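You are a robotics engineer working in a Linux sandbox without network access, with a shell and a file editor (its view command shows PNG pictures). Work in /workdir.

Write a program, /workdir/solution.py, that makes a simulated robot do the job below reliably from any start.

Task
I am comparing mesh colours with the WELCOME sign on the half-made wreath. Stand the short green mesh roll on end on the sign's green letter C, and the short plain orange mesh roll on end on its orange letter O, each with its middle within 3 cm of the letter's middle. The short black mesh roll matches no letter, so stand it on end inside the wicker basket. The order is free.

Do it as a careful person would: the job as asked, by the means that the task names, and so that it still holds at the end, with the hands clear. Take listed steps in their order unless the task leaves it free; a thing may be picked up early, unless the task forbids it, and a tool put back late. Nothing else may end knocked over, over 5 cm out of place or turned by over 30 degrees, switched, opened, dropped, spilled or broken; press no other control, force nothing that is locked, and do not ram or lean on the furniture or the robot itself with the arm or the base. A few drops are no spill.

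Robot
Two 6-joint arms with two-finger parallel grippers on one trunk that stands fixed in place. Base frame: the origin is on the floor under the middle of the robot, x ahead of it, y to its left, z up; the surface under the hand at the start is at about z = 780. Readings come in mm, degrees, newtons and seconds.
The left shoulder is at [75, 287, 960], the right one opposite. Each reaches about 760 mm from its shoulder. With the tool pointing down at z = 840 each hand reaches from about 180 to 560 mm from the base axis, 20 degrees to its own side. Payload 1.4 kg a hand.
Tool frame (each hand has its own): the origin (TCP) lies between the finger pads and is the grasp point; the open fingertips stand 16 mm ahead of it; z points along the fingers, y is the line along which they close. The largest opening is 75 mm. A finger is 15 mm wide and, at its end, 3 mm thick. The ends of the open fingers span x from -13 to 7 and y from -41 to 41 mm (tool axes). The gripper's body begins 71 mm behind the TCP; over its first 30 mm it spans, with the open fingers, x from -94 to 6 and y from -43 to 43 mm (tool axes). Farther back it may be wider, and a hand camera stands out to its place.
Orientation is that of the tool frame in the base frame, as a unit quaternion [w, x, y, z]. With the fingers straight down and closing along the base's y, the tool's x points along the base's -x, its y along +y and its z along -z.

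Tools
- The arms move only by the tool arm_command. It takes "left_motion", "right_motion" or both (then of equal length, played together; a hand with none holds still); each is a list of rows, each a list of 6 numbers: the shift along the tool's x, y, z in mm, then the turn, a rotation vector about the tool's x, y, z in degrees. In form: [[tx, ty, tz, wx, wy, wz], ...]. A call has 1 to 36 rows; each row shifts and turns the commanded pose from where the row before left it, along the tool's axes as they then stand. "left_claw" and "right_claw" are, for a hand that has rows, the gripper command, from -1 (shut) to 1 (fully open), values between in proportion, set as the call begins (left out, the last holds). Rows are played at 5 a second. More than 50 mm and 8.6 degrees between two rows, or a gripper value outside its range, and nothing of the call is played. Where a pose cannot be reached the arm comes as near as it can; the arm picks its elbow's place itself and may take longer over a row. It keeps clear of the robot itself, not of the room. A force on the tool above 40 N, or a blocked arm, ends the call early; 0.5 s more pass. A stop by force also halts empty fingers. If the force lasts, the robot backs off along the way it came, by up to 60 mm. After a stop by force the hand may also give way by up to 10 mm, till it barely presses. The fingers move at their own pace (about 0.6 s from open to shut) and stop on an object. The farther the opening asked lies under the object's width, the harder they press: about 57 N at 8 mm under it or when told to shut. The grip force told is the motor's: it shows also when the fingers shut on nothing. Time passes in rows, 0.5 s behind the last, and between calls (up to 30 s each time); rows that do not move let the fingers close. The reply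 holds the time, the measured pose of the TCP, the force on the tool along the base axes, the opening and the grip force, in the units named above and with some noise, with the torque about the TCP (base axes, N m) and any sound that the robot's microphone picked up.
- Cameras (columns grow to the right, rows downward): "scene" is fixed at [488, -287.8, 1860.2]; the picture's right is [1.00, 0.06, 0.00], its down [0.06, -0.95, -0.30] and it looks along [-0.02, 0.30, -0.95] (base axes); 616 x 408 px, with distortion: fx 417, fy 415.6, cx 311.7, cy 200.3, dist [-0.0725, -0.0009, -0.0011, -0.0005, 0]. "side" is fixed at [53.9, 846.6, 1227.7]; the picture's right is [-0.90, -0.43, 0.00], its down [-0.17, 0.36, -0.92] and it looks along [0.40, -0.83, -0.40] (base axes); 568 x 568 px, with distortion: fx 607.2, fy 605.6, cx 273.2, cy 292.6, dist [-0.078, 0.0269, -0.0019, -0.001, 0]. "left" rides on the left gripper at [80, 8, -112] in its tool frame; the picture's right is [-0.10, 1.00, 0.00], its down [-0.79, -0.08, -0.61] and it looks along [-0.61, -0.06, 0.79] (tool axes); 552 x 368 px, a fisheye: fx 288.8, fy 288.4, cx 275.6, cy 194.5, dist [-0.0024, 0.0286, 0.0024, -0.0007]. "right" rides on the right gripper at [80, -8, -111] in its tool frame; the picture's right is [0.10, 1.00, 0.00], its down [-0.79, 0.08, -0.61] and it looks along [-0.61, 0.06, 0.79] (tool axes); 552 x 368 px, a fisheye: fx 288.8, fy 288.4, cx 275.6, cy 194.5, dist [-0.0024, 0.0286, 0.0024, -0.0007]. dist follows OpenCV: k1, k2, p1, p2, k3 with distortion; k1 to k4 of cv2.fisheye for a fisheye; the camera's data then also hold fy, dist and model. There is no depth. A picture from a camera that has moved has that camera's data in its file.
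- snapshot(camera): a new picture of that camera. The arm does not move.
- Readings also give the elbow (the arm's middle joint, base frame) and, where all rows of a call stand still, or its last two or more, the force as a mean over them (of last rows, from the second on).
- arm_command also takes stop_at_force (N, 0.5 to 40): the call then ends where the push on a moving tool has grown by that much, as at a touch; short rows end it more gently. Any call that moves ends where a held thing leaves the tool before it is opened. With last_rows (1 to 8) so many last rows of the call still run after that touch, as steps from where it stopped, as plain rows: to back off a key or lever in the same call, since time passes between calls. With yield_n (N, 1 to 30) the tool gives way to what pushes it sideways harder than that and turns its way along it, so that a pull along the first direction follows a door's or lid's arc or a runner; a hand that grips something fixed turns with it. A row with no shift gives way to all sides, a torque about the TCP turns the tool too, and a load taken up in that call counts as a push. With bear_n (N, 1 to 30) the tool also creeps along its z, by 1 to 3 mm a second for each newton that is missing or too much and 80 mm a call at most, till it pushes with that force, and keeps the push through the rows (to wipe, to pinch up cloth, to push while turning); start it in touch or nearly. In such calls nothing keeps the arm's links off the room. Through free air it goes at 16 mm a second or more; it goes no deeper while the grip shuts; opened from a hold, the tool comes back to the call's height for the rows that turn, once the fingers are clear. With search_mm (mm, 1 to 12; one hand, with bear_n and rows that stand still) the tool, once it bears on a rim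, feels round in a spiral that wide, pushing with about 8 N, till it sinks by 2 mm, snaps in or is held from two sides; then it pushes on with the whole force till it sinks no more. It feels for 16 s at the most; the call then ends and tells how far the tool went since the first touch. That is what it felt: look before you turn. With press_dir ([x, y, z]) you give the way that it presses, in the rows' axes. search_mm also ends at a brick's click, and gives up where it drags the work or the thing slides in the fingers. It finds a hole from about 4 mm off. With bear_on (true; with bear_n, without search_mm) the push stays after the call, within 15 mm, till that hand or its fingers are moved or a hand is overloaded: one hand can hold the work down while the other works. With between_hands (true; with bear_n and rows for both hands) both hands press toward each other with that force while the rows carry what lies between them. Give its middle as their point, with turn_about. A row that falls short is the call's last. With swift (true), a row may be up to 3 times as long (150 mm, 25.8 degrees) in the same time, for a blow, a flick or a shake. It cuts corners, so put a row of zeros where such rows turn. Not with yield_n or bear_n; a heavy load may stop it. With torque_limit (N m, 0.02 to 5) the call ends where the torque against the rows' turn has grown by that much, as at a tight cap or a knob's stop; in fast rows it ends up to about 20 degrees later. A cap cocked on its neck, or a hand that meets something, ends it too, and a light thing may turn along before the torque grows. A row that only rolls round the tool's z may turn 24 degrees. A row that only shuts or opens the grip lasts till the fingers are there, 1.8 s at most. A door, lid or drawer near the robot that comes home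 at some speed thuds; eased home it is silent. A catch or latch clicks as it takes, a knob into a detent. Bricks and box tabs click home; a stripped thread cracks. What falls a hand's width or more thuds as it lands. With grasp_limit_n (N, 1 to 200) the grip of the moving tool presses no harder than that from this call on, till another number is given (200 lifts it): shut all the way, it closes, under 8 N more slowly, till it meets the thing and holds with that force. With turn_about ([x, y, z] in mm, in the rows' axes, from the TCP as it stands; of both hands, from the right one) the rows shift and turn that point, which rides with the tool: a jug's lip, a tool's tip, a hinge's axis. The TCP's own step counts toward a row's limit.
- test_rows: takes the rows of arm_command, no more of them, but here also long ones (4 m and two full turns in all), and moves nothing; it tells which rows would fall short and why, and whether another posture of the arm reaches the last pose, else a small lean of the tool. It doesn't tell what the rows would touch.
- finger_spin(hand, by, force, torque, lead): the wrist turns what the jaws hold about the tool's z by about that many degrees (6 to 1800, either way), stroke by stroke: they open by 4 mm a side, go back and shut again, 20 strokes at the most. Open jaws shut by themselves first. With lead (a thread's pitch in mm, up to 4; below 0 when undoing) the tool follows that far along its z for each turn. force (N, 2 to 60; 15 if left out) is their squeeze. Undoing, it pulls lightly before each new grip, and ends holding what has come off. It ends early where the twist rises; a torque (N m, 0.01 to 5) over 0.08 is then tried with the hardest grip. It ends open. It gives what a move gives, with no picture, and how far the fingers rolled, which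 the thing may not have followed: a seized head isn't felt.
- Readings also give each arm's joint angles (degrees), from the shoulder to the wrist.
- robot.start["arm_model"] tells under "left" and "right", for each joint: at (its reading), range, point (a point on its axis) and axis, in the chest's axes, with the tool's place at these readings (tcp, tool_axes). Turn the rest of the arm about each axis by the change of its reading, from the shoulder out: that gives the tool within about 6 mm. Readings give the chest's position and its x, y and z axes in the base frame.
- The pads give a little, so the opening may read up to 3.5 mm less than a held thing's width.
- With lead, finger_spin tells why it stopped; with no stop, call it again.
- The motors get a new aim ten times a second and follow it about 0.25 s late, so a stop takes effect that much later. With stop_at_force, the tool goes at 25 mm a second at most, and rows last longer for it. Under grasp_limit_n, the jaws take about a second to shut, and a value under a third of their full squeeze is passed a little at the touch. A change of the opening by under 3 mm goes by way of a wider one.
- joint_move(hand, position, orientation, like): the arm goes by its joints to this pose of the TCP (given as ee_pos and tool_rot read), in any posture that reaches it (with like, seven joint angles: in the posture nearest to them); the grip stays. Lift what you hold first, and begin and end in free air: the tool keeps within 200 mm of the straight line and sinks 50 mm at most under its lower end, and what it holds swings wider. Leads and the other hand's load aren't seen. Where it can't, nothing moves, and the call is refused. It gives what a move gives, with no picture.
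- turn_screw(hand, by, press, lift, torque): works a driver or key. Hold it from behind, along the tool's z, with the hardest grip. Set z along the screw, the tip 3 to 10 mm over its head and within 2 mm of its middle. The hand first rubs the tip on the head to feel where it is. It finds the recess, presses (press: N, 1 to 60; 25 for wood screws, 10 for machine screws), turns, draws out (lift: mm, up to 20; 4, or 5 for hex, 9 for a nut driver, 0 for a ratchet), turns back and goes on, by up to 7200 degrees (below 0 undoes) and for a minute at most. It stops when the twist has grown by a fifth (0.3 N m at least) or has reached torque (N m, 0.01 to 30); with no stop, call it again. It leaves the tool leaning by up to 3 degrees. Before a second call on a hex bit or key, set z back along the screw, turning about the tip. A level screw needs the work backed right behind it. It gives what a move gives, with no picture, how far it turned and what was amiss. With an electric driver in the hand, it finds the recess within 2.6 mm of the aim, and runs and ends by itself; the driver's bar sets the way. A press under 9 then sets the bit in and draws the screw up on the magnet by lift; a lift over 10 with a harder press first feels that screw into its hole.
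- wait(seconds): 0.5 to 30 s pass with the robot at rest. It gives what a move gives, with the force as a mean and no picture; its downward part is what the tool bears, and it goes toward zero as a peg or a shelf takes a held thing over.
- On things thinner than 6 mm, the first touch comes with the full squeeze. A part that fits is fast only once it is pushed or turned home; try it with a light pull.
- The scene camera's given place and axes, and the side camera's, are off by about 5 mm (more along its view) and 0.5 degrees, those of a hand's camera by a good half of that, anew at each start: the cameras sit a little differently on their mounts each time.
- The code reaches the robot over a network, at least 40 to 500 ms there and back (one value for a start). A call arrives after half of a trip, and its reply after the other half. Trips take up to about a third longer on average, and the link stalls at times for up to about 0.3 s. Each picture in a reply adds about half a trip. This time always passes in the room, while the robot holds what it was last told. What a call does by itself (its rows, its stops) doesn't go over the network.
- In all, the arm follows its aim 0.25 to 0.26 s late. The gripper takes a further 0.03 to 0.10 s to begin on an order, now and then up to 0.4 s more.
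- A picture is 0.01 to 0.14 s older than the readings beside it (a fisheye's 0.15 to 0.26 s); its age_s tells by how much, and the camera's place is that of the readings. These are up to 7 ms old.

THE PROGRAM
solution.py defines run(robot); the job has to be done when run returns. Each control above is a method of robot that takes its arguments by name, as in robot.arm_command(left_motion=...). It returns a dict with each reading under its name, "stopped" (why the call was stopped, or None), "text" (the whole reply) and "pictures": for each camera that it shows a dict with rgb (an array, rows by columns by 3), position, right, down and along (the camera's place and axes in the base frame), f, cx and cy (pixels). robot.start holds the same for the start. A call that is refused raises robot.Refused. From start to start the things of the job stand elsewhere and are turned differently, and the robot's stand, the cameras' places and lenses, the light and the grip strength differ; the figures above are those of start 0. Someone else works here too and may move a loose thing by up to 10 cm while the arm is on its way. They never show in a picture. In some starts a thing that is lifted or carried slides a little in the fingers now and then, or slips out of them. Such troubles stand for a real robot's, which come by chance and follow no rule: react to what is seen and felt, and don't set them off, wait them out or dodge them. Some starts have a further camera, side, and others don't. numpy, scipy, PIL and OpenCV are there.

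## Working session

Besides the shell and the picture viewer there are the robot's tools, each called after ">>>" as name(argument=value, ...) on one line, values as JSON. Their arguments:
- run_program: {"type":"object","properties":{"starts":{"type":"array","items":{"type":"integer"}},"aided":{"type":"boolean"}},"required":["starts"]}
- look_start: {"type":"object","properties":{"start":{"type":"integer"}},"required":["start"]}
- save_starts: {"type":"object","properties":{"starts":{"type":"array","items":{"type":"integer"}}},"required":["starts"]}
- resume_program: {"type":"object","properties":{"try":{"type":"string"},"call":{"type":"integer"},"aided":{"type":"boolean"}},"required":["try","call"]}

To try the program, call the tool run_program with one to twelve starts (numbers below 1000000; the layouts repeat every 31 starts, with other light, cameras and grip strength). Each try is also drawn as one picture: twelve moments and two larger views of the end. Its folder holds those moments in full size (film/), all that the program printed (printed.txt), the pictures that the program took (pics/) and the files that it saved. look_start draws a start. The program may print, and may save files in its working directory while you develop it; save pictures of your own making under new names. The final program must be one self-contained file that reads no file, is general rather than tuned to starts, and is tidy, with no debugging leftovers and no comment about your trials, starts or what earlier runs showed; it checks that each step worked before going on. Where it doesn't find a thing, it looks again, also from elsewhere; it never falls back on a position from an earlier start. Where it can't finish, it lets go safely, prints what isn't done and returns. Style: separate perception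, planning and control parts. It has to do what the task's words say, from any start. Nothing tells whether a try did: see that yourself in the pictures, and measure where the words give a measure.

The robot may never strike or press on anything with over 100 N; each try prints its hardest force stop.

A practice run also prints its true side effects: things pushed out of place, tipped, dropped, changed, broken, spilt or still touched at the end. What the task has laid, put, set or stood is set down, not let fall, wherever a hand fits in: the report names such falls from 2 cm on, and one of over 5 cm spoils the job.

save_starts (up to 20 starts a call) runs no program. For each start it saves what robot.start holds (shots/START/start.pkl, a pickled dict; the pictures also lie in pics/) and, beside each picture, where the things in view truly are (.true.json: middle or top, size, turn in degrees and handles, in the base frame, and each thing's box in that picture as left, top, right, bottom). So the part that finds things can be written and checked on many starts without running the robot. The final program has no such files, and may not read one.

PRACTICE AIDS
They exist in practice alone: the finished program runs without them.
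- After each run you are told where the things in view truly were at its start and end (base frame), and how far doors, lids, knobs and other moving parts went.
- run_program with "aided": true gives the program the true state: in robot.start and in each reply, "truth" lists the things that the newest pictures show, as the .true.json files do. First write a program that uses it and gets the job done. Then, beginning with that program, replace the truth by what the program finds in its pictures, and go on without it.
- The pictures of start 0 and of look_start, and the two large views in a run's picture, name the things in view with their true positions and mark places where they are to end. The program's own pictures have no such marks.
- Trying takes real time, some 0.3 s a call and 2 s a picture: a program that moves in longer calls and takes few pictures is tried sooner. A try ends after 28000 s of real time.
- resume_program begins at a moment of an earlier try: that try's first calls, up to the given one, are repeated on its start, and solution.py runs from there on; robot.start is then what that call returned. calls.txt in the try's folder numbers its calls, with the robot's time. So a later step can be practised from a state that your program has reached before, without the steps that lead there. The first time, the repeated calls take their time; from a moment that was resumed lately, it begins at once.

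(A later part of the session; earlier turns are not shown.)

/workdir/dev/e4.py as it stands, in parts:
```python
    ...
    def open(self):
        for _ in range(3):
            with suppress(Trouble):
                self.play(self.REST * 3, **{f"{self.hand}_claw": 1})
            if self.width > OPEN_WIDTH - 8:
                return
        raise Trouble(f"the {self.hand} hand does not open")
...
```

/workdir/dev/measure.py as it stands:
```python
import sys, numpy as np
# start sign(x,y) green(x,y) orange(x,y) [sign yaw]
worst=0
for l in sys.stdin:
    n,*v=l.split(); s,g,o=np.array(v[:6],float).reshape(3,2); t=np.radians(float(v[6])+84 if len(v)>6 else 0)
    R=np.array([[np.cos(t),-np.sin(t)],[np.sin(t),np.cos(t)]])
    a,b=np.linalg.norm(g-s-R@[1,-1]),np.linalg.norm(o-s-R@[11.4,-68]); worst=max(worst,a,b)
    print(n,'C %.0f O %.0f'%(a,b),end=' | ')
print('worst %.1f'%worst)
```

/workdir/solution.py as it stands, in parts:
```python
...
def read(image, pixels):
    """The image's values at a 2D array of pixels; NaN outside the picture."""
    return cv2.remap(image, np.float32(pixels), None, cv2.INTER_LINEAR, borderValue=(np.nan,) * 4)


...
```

>>> run_program(starts=[375])

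```text
start 375: the program ran to its end; ended at 420 s after 201 calls; force stops 0; side effects: none; picture: runs/039_start375/film.png
truly, at the start (base frame, mm): narrow black mesh roll middle [503.0, 150.0, 850.0], turned -3.0 degrees; basket top [713.0, 222.0, 788.0], turned 160.0 degrees; narrow green mesh roll middle [553.0, -27.0, 850.0], turned 98.0 degrees; welcome sign middle [732.0, -276.0, 801.0], turned -129.0 degrees; narrow orange mesh roll middle [347.0, -36.0, 850.0], turned 137.0 degrees; sign face top [654.0, -370.0, 803.0], turned -130.0 degrees; narrow white mesh roll middle [234.0, -227.0, 850.0], turned -134.0 degrees
truly, at the end (base frame, mm): narrow black mesh roll middle [661.0, 235.0, 858.0], turned -3.0 degrees; basket top [713.0, 222.0, 788.0], turned 160.0 degrees; narrow green mesh roll middle [746.0, -266.0, 873.0], turned 68.0 degrees; welcome sign middle [732.0, -276.0, 801.0], turned -129.0 degrees; narrow orange mesh roll middle [686.0, -338.0, 873.0], turned 114.0 degrees; sign face top [654.0, -370.0, 803.0], turned -130.0 degrees; narrow white mesh roll middle [234.0, -227.0, 850.0], turned -134.0 degrees
Done: all three rolls stand in their places.
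```

View /workdir/runs/039_start375/film.png

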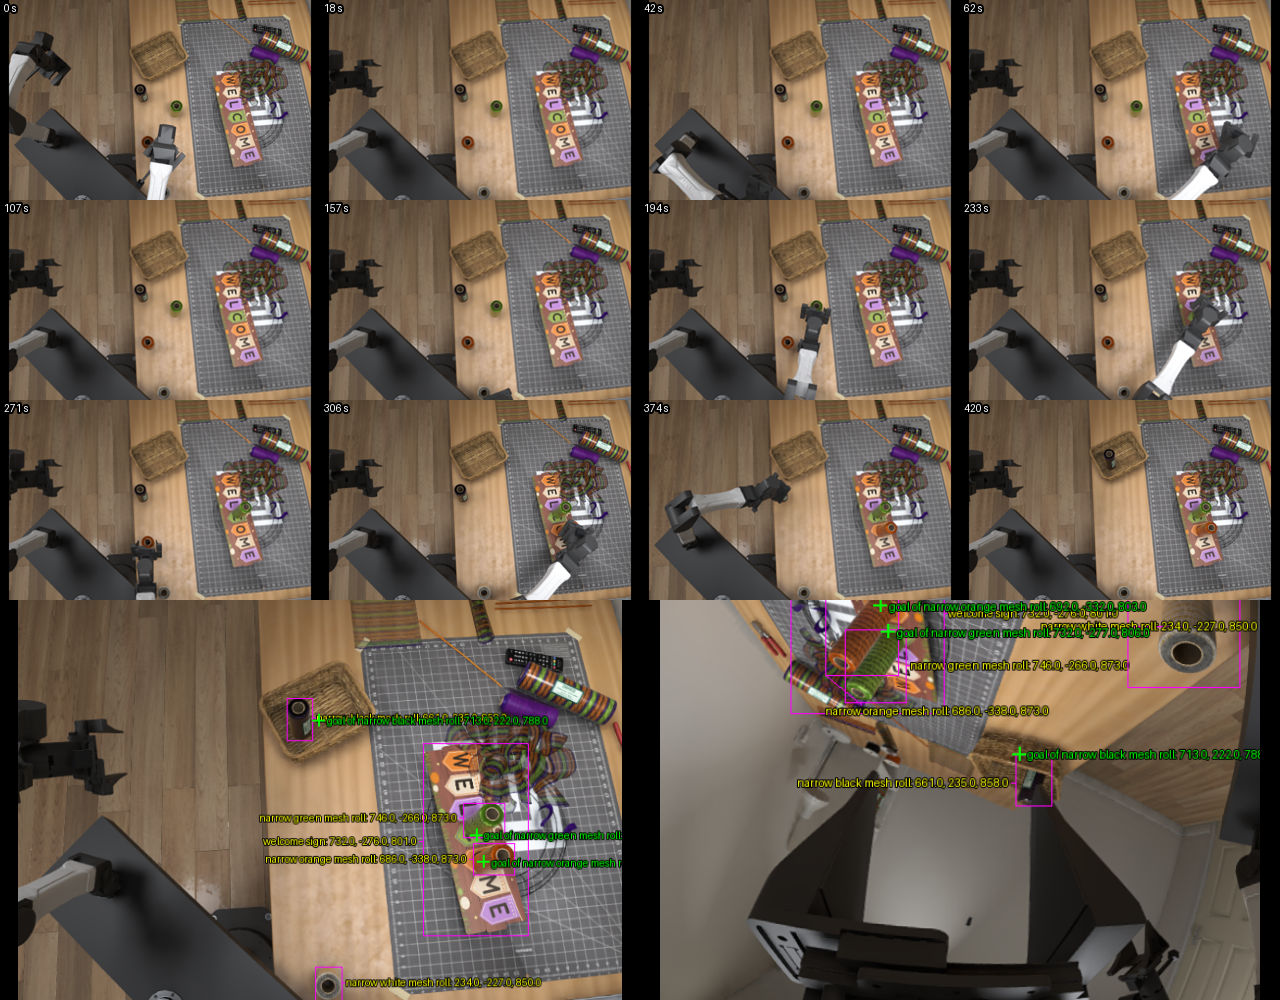

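>>> run_program(starts=[374,376,377,378,379,380,381,382,383,388,391,406])

```text
start 374: the program ran to its end; ended at 521 s after 222 calls; force stops 0; side effects: none; picture: runs/040_start374/film.png
truly, at the start (base frame, mm): narrow black mesh roll middle [444.0, -13.0, 850.0], turned 67.0 degrees; basket top [403.0, 413.0, 788.0], turned 11.0 degrees; narrow green mesh roll middle [313.0, 92.0, 850.0], turned 118.0 degrees; welcome sign middle [763.0, 72.0, 801.0], turned -84.0 degrees; narrow orange mesh roll middle [367.0, -170.0, 850.0], turned -92.0 degrees; sign face top [774.0, -49.0, 803.0], turned -85.0 degrees; narrow white mesh roll middle [385.0, -370.0, 850.0], turned -90.0 degrees; curl basket middle [403.0, 413.0, 825.0], turned 11.0 degrees
truly, at the end (base frame, mm): narrow black mesh roll middle [397.0, 410.0, 858.0], turned 145.0 degrees; basket top [403.0, 413.0, 788.0], turned 11.0 degrees; narrow green mesh roll middle [757.0, 84.0, 873.0], turned 148.0 degrees; welcome sign middle [763.0, 72.0, 801.0], turned -84.0 degrees; narrow orange mesh roll middle [770.0, -3.0, 873.0], turned -69.0 degrees; sign face top [775.0, -49.0, 803.0], turned -85.0 degrees; narrow white mesh roll middle [385.0, -370.0, 850.0], turned -90.0 degrees; curl basket middle [403.0, 413.0, 825.0], turned 11.0 degrees
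While moving the black roll: the planned grasp does not suit how things now stand.
Done: all three rolls stand in their places.

start 376: the program ran to its end; ended at 362 s after 190 calls; force stops 0; side effects: none; picture: runs/040_start376/film.png
truly, at the start (base frame, mm): narrow black mesh roll middle [441.0, 186.0, 850.0], turned 52.0 degrees; basket top [422.0, 364.0, 789.0], turned 7.0 degrees; narrow green mesh roll middle [413.0, 1.0, 850.0], turned 27.0 degrees; welcome sign middle [763.0, 72.0, 801.0], turned -84.0 degrees; narrow orange mesh roll middle [323.0, -183.0, 850.0], turned -93.0 degrees; sign face top [774.0, -49.0, 803.0], turned -85.0 degrees; curl basket middle [422.0, 364.0, 826.0], turned 7.0 degrees; narrow white mesh roll middle [324.0, -300.0, 850.0], turned -90.0 degrees
truly, at the end (base frame, mm): narrow black mesh roll middle [420.0, 359.0, 859.0], turned 82.0 degrees; basket top [422.0, 364.0, 789.0], turned 7.0 degrees; narrow green mesh roll middle [763.0, 76.0, 873.0], turned 26.0 degrees; welcome sign middle [763.0, 72.0, 801.0], turned -84.0 degrees; narrow orange mesh roll middle [781.0, -10.0, 873.0], turned -56.0 degrees; sign face top [775.0, -49.0, 803.0], turned -85.0 degrees; narrow white mesh roll middle [324.0, -300.0, 850.0], turned -90.0 degrees; curl basket middle [422.0, 364.0, 826.0], turned 7.0 degrees
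Done: all three rolls stand in their places.

start 377: the program ran to its end; ended at 356 s after 188 calls; force stops 0; side effects: none; picture: runs/040_start377/film.png
truly, at the start (base frame, mm): narrow black mesh roll middle [404.0, 194.0, 850.0], turned 162.0 degrees; basket top [218.0, 659.0, 788.0], turned 119.0 degrees; narrow green mesh roll middle [361.0, -11.0, 850.0], turned -25.0 degrees; welcome sign middle [713.0, 22.0, 801.0], turned -84.0 degrees; narrow orange mesh roll middle [371.0, -123.0, 850.0], turned 84.0 degrees; sign face top [724.0, -99.0, 803.0], turned -85.0 degrees; curl basket middle [218.0, 659.0, 825.0], turned 119.0 degrees; narrow white mesh roll middle [335.0, -401.0, 850.0], turned -90.0 degrees; flat striped mesh piece middle [562.0, 700.0, 782.0], its own corners [[467.0, 827.0, 787.0], [467.0, 573.0, 790.0], [657.0, 573.0, 790.0], [658.0, 827.0, 787.0]], 100% lying open
truly, at the end (base frame, mm): narrow black mesh roll middle [230.0, 639.0, 858.0], turned -120.0 degrees; narrow green mesh roll middle [714.0, 29.0, 873.0], turned -25.0 degrees; welcome sign middle [713.0, 22.0, 801.0], turned -84.0 degrees; narrow orange mesh roll middle [721.0, -52.0, 873.0], turned 72.0 degrees; sign face top [724.0, -99.0, 803.0], turned -85.0 degrees; narrow white mesh roll middle [335.0, -401.0, 850.0], turned -90.0 degrees
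Done: all three rolls stand in their places.

start 378: the program ran to its end; ended at 384 s after 194 calls; force stops 0; side effects: none; picture: runs/040_start378/film.png
truly, at the start (base frame, mm): narrow black mesh roll middle [466.0, -73.0, 850.0], turned 14.0 degrees; narrow green mesh roll middle [320.0, -145.0, 850.0], turned 179.0 degrees; welcome sign middle [763.0, -28.0, 801.0], turned -84.0 degrees; narrow orange mesh roll middle [439.0, -339.0, 850.0], turned 145.0 degrees; sign face top [774.0, -149.0, 803.0], turned -85.0 degrees; curl basket middle [392.0, 172.0, 825.0], turned 150.0 degrees; narrow white mesh roll middle [385.0, -505.0, 850.0], turned -90.0 degrees
truly, at the end (base frame, mm): narrow black mesh roll middle [392.0, 169.0, 858.0], turned 31.0 degrees; basket top [392.0, 172.0, 788.0], turned 150.0 degrees; narrow green mesh roll middle [752.0, -19.0, 873.0], turned -151.0 degrees; welcome sign middle [763.0, -28.0, 801.0], turned -84.0 degrees; narrow orange mesh roll middle [773.0, -101.0, 873.0], turned 169.0 degrees; sign face top [774.0, -149.0, 803.0], turned -85.0 degrees; narrow white mesh roll middle [385.0, -505.0, 850.0], turned -90.0 degrees; curl basket middle [392.0, 172.0, 825.0], turned 150.0 degrees
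Done: all three rolls stand in their places.

start 379: the program ran to its end; ended at 416 s after 194 calls; force stops 0; side effects: none; picture: runs/040_start379/film.png
truly, at the start (base frame, mm): narrow black mesh roll middle [458.0, 41.0, 850.0], turned -169.0 degrees; basket top [376.0, 377.0, 788.0], turned -66.0 degrees; narrow green mesh roll middle [359.0, -10.0, 850.0], turned -47.0 degrees; welcome sign middle [763.0, 22.0, 801.0], turned -84.0 degrees; narrow orange mesh roll middle [354.0, -225.0, 850.0], turned 91.0 degrees; sign face top [774.0, -99.0, 803.0], turned -85.0 degrees; curl basket middle [376.0, 377.0, 825.0], turned -66.0 degrees; narrow white mesh roll middle [385.0, -407.0, 850.0], turned -90.0 degrees
truly, at the end (base frame, mm): narrow black mesh roll middle [370.0, 372.0, 858.0], turned -151.0 degrees; basket top [376.0, 377.0, 788.0], turned -66.0 degrees; narrow green mesh roll middle [753.0, 33.0, 873.0], turned -35.0 degrees; welcome sign middle [763.0, 22.0, 801.0], turned -84.0 degrees; narrow orange mesh roll middle [776.0, -53.0, 873.0], turned 61.0 degrees; sign face top [774.0, -99.0, 803.0], turned -85.0 degrees; narrow white mesh roll middle [385.0, -407.0, 850.0], turned -90.0 degrees; curl basket middle [376.0, 377.0, 825.0], turned -66.0 degrees
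Done: all three rolls stand in their places.

start 380: the program ran to its end; ended at 364 s after 193 calls; force stops 0; side effects: none; picture: runs/040_start380/film.png
truly, at the start (base frame, mm): narrow black mesh roll middle [495.0, -29.0, 850.0], turned -59.0 degrees; basket top [376.0, 251.0, 788.0], turned 61.0 degrees; narrow green mesh roll middle [334.0, -33.0, 850.0], turned -70.0 degrees; welcome sign middle [763.0, -28.0, 801.0], turned -84.0 degrees; narrow orange mesh roll middle [446.0, -255.0, 850.0], turned -89.0 degrees; sign face top [774.0, -149.0, 803.0], turned -85.0 degrees; curl basket middle [376.0, 251.0, 825.0], turned 61.0 degrees; narrow white mesh roll middle [385.0, -451.0, 850.0], turned -90.0 degrees
truly, at the end (base frame, mm): narrow black mesh roll middle [372.0, 249.0, 858.0], turned -35.0 degrees; basket top [376.0, 251.0, 788.0], turned 61.0 degrees; narrow green mesh roll middle [760.0, -16.0, 873.0], turned -88.0 degrees; welcome sign middle [763.0, -28.0, 801.0], turned -84.0 degrees; narrow orange mesh roll middle [769.0, -104.0, 873.0], turned -61.0 degrees; sign face top [774.0, -149.0, 803.0], turned -85.0 degrees; narrow white mesh roll middle [385.0, -451.0, 850.0], turned -90.0 degrees; curl basket middle [376.0, 251.0, 825.0], turned 61.0 degrees
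Done: all three rolls stand in their places.

start 381: the program ran to its end; ended at 454 s after 192 calls; force stops 0; side effects: none; picture: runs/040_start381/film.png
truly, at the start (base frame, mm): narrow black mesh roll middle [490.0, 173.0, 850.0], turned -26.0 degrees; basket top [692.0, 298.0, 788.0], turned -102.0 degrees; narrow green mesh roll middle [489.0, -84.0, 851.0], turned -57.0 degrees; welcome sign middle [802.0, -135.0, 801.0], turned -129.0 degrees; narrow orange mesh roll middle [359.0, 32.0, 850.0], turned -49.0 degrees; sign face top [725.0, -229.0, 803.0], turned -130.0 degrees; narrow white mesh roll middle [194.0, -209.0, 850.0], turned -135.0 degrees; small bowl middle [269.0, -523.0, 801.0], turned -135.0 degrees; plywood plaque middle [481.0, -509.0, 783.0], turned -131.0 degrees; bead jar lid middle [290.0, -651.0, 859.0], turned -135.0 degrees; bead jar middle [290.0, -651.0, 821.0], turned -135.0 degrees; paint dish middle [407.0, -633.0, 793.0], turned -135.0 degrees; sponge middle [170.0, -651.0, 796.0]
truly, at the end (base frame, mm): narrow black mesh roll middle [692.0, 294.0, 858.0], turned -13.0 degrees; basket top [692.0, 298.0, 788.0], turned -102.0 degrees; narrow green mesh roll middle [804.0, -124.0, 873.0], turned -93.0 degrees; welcome sign middle [802.0, -135.0, 801.0], turned -129.0 degrees; narrow orange mesh roll middle [757.0, -194.0, 873.0], turned -67.0 degrees; sign face top [725.0, -229.0, 803.0], turned -130.0 degrees; narrow white mesh roll middle [194.0, -209.0, 850.0], turned -135.0 degrees; small bowl middle [269.0, -523.0, 801.0], turned -135.0 degrees; bead jar lid middle [290.0, -651.0, 859.0], turned -135.0 degrees; plywood plaque middle [481.0, -509.0, 783.0], turned -131.0 degrees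; bead jar middle [290.0, -651.0, 821.0], turned -135.0 degrees
Done: all three rolls stand in their places.

start 382: the program ran to its end; ended at 371 s after 200 calls; force stops 0; side effects: none; picture: runs/040_start382/film.png
truly, at the start (base frame, mm): narrow black mesh roll middle [363.0, -249.0, 850.0], turned 97.0 degrees; basket top [425.0, 84.0, 788.0], turned 127.0 degrees; narrow green mesh roll middle [464.0, -265.0, 850.0], turned 90.0 degrees; welcome sign middle [813.0, -178.0, 801.0], turned -84.0 degrees; narrow orange mesh roll middle [352.0, -372.0, 850.0], turned 20.0 degrees; sign face top [824.0, -299.0, 803.0], turned -85.0 degrees; curl basket middle [425.0, 84.0, 825.0], turned 127.0 degrees; narrow white mesh roll middle [435.0, -662.0, 850.0], turned -90.0 degrees
truly, at the end (base frame, mm): narrow black mesh roll middle [417.0, 81.0, 858.0], turned 151.0 degrees; basket top [425.0, 84.0, 788.0], turned 127.0 degrees; narrow green mesh roll middle [801.0, -166.0, 873.0], turned 104.0 degrees; welcome sign middle [813.0, -178.0, 801.0], turned -84.0 degrees; narrow orange mesh roll middle [817.0, -251.0, 873.0], turned 9.0 degrees; sign face top [824.0, -299.0, 803.0], turned -85.0 degrees; curl basket middle [425.0, 84.0, 825.0], turned 127.0 degrees; narrow white mesh roll middle [435.0, -662.0, 850.0], turned -90.0 degrees
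Done: all three rolls stand in their places.

start 383: the program ran to its end; ended at 357 s after 191 calls; force stops 0; side effects: none; picture: runs/040_start383/film.png
truly, at the start (base frame, mm): narrow black mesh roll middle [413.0, 324.0, 850.0], turned 105.0 degrees; basket top [332.0, 651.0, 788.0], turned 97.0 degrees; narrow green mesh roll middle [295.0, 201.0, 850.0], turned -132.0 degrees; welcome sign middle [763.0, 172.0, 801.0], turned -84.0 degrees; narrow orange mesh roll middle [385.0, 108.0, 850.0], turned -90.0 degrees; sign face top [775.0, 51.0, 803.0], turned -85.0 degrees; narrow white mesh roll middle [385.0, -122.0, 850.0], turned -90.0 degrees; curl basket middle [332.0, 651.0, 825.0], turned 97.0 degrees; small bowl middle [660.0, -480.0, 801.0], turned -90.0 degrees; plywood plaque middle [800.0, -320.0, 783.0], turned -86.0 degrees; bead jar lid middle [765.0, -555.0, 859.0], turned -90.0 degrees; sponge middle [680.0, -640.0, 796.0]
truly, at the end (base frame, mm): narrow black mesh roll middle [333.0, 648.0, 858.0], turned 153.0 degrees; narrow green mesh roll middle [756.0, 185.0, 873.0], turned -107.0 degrees; welcome sign middle [763.0, 172.0, 801.0], turned -84.0 degrees; narrow orange mesh roll middle [766.0, 99.0, 873.0], turned -138.0 degrees; sign face top [774.0, 51.0, 803.0], turned -85.0 degrees; narrow white mesh roll middle [385.0, -122.0, 850.0], turned -90.0 degrees; curl basket middle [332.0, 651.0, 825.0], turned 97.0 degrees
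Done: all three rolls stand in their places.

start 388: the program ran to its end; ended at 374 s after 193 calls; force stops 0; side effects: none; picture: runs/040_start388/film.png
truly, at the start (base frame, mm): narrow black mesh roll middle [532.0, -115.0, 850.0], turned -75.0 degrees; basket top [438.0, 192.0, 788.0], turned 135.0 degrees; narrow green mesh roll middle [356.0, -157.0, 850.0], turned -102.0 degrees; welcome sign middle [813.0, -178.0, 801.0], turned -84.0 degrees; narrow orange mesh roll middle [448.0, -216.0, 850.0], turned 98.0 degrees; sign face top [824.0, -299.0, 803.0], turned -85.0 degrees; curl basket middle [438.0, 192.0, 825.0], turned 135.0 degrees; narrow white mesh roll middle [381.0, -550.0, 850.0], turned -90.0 degrees
truly, at the end (base frame, mm): narrow black mesh roll middle [436.0, 190.0, 858.0], turned -26.0 degrees; basket top [438.0, 192.0, 788.0], turned 135.0 degrees; narrow green mesh roll middle [808.0, -165.0, 873.0], turned -91.0 degrees; welcome sign middle [813.0, -178.0, 801.0], turned -84.0 degrees; narrow orange mesh roll middle [818.0, -251.0, 873.0], turned 51.0 degrees; sign face top [824.0, -299.0, 803.0], turned -85.0 degrees; narrow white mesh roll middle [381.0, -550.0, 850.0], turned -90.0 degrees; curl basket middle [438.0, 192.0, 825.0], turned 135.0 degrees
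Done: all three rolls stand in their places.

start 391: the program ran to its end; ended at 406 s after 190 calls; force stops 0; side effects: none; picture: runs/040_start391/film.png
truly, at the start (base frame, mm): narrow black mesh roll middle [396.0, -173.0, 850.0], turned 80.0 degrees; basket top [362.0, 17.0, 788.0], turned 4.0 degrees; narrow green mesh roll middle [493.0, -402.0, 850.0], turned 75.0 degrees; welcome sign middle [763.0, -228.0, 801.0], turned -84.0 degrees; narrow orange mesh roll middle [347.0, -474.0, 850.0], turned 103.0 degrees; sign face top [774.0, -349.0, 803.0], turned -85.0 degrees; curl basket middle [362.0, 17.0, 825.0], turned 4.0 degrees; flat striped mesh piece middle [612.0, 450.0, 782.0], its own corners [[517.0, 577.0, 787.0], [517.0, 323.0, 790.0], [707.0, 323.0, 790.0], [707.0, 577.0, 787.0]], 100% lying open
truly, at the end (base frame, mm): narrow black mesh roll middle [356.0, 15.0, 858.0], turned 103.0 degrees; basket top [362.0, 17.0, 788.0], turned 4.0 degrees; narrow green mesh roll middle [757.0, -215.0, 873.0], turned 58.0 degrees; welcome sign middle [763.0, -228.0, 801.0], turned -84.0 degrees; narrow orange mesh roll middle [771.0, -300.0, 873.0], turned 158.0 degrees; sign face top [774.0, -349.0, 803.0], turned -85.0 degrees
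Done: all three rolls stand in their places.

start 406: the simulator could not run this start; take another
```

```bash
cd /workdir; python3 dev/measure.py <<'E'
375 732 -276 746 -266 686 -338 -129
374 763 72 757 84 770 -3
376 763 72 763 76 781 -10
377 713 22 714 29 721 -52
378 763 -28 752 -19 773 -101
379 763 22 753 33 776 -53
380 763 -28 760 -16 769 -104
381 802 -135 804 -124 757 -194 -129
382 813 -178 801 -166 817 -251
383 763 172 756 185 766 99
388 813 -178 808 -165 818 -251
391 763 -228 757 -215 771 -300
E
md5sum solution.py dev/final_v3.py runs/040_start391/solution.py; grep -n -E "open\(|pickle|truth|DBG|imwrite|TODO|start [0-9]" solution.py; python3 - <<'E'
import ast,re
s=open('/workdir/solution.py').read();t=ast.parse(s)
names=set()
for n in ast.walk(t):
    if isinstance(n,(ast.FunctionDef,ast.ClassDef)): names.add(n.name)
    if isinstance(n,(ast.Import,ast.ImportFrom)): names|={a.asname or a.name for a in n.names}
    if isinstance(n,ast.Name) and n.id.isupper(): names.add(n.id)
print('unused:',[n for n in names if len(re.findall(r'\b'+n+r'\b',s))<2])
E
```

```text
375 C 18 O 8 | 374 C 15 O 8 | 376 C 5 O 15 | 377 C 8 O 7 | 378 C 16 O 5 | 379 C 16 O 7 | 380 C 14 O 10 | 381 C 13 O 6 | 382 C 18 O 9 | 383 C 16 O 10 | 388 C 15 O 8 | 391 C 16 O 5 | worst 18.4
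2e3e2d017fe8b14dcf002e2aca417dc8  solution.py
2e3e2d017fe8b14dcf002e2aca417dc8  dev/final_v3.py
2e3e2d017fe8b14dcf002e2aca417dc8  runs/040_start391/solution.py
unused: []
```

View /workdir/runs/040_start374/film.png

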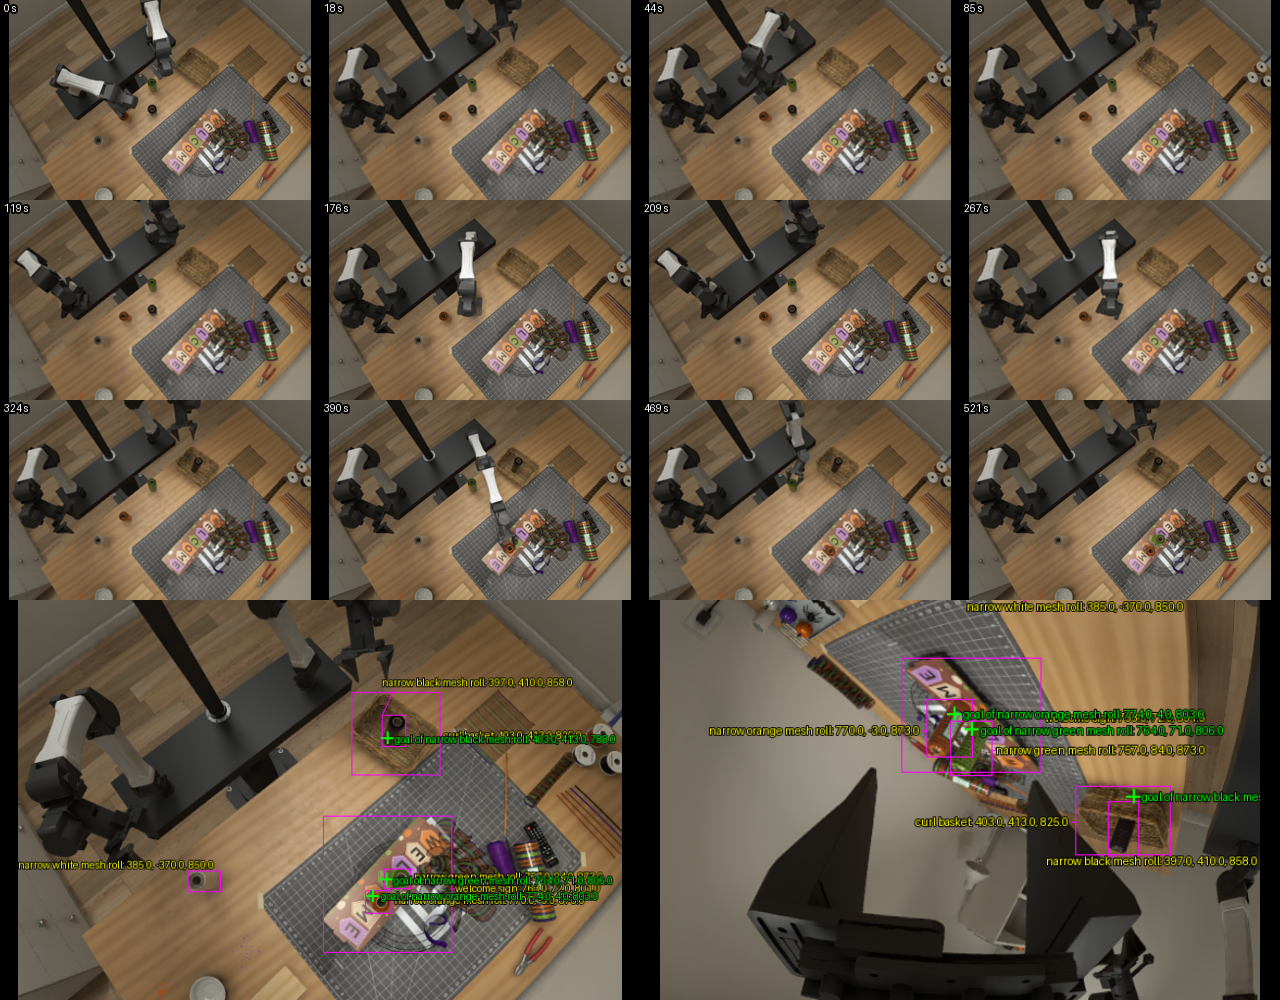

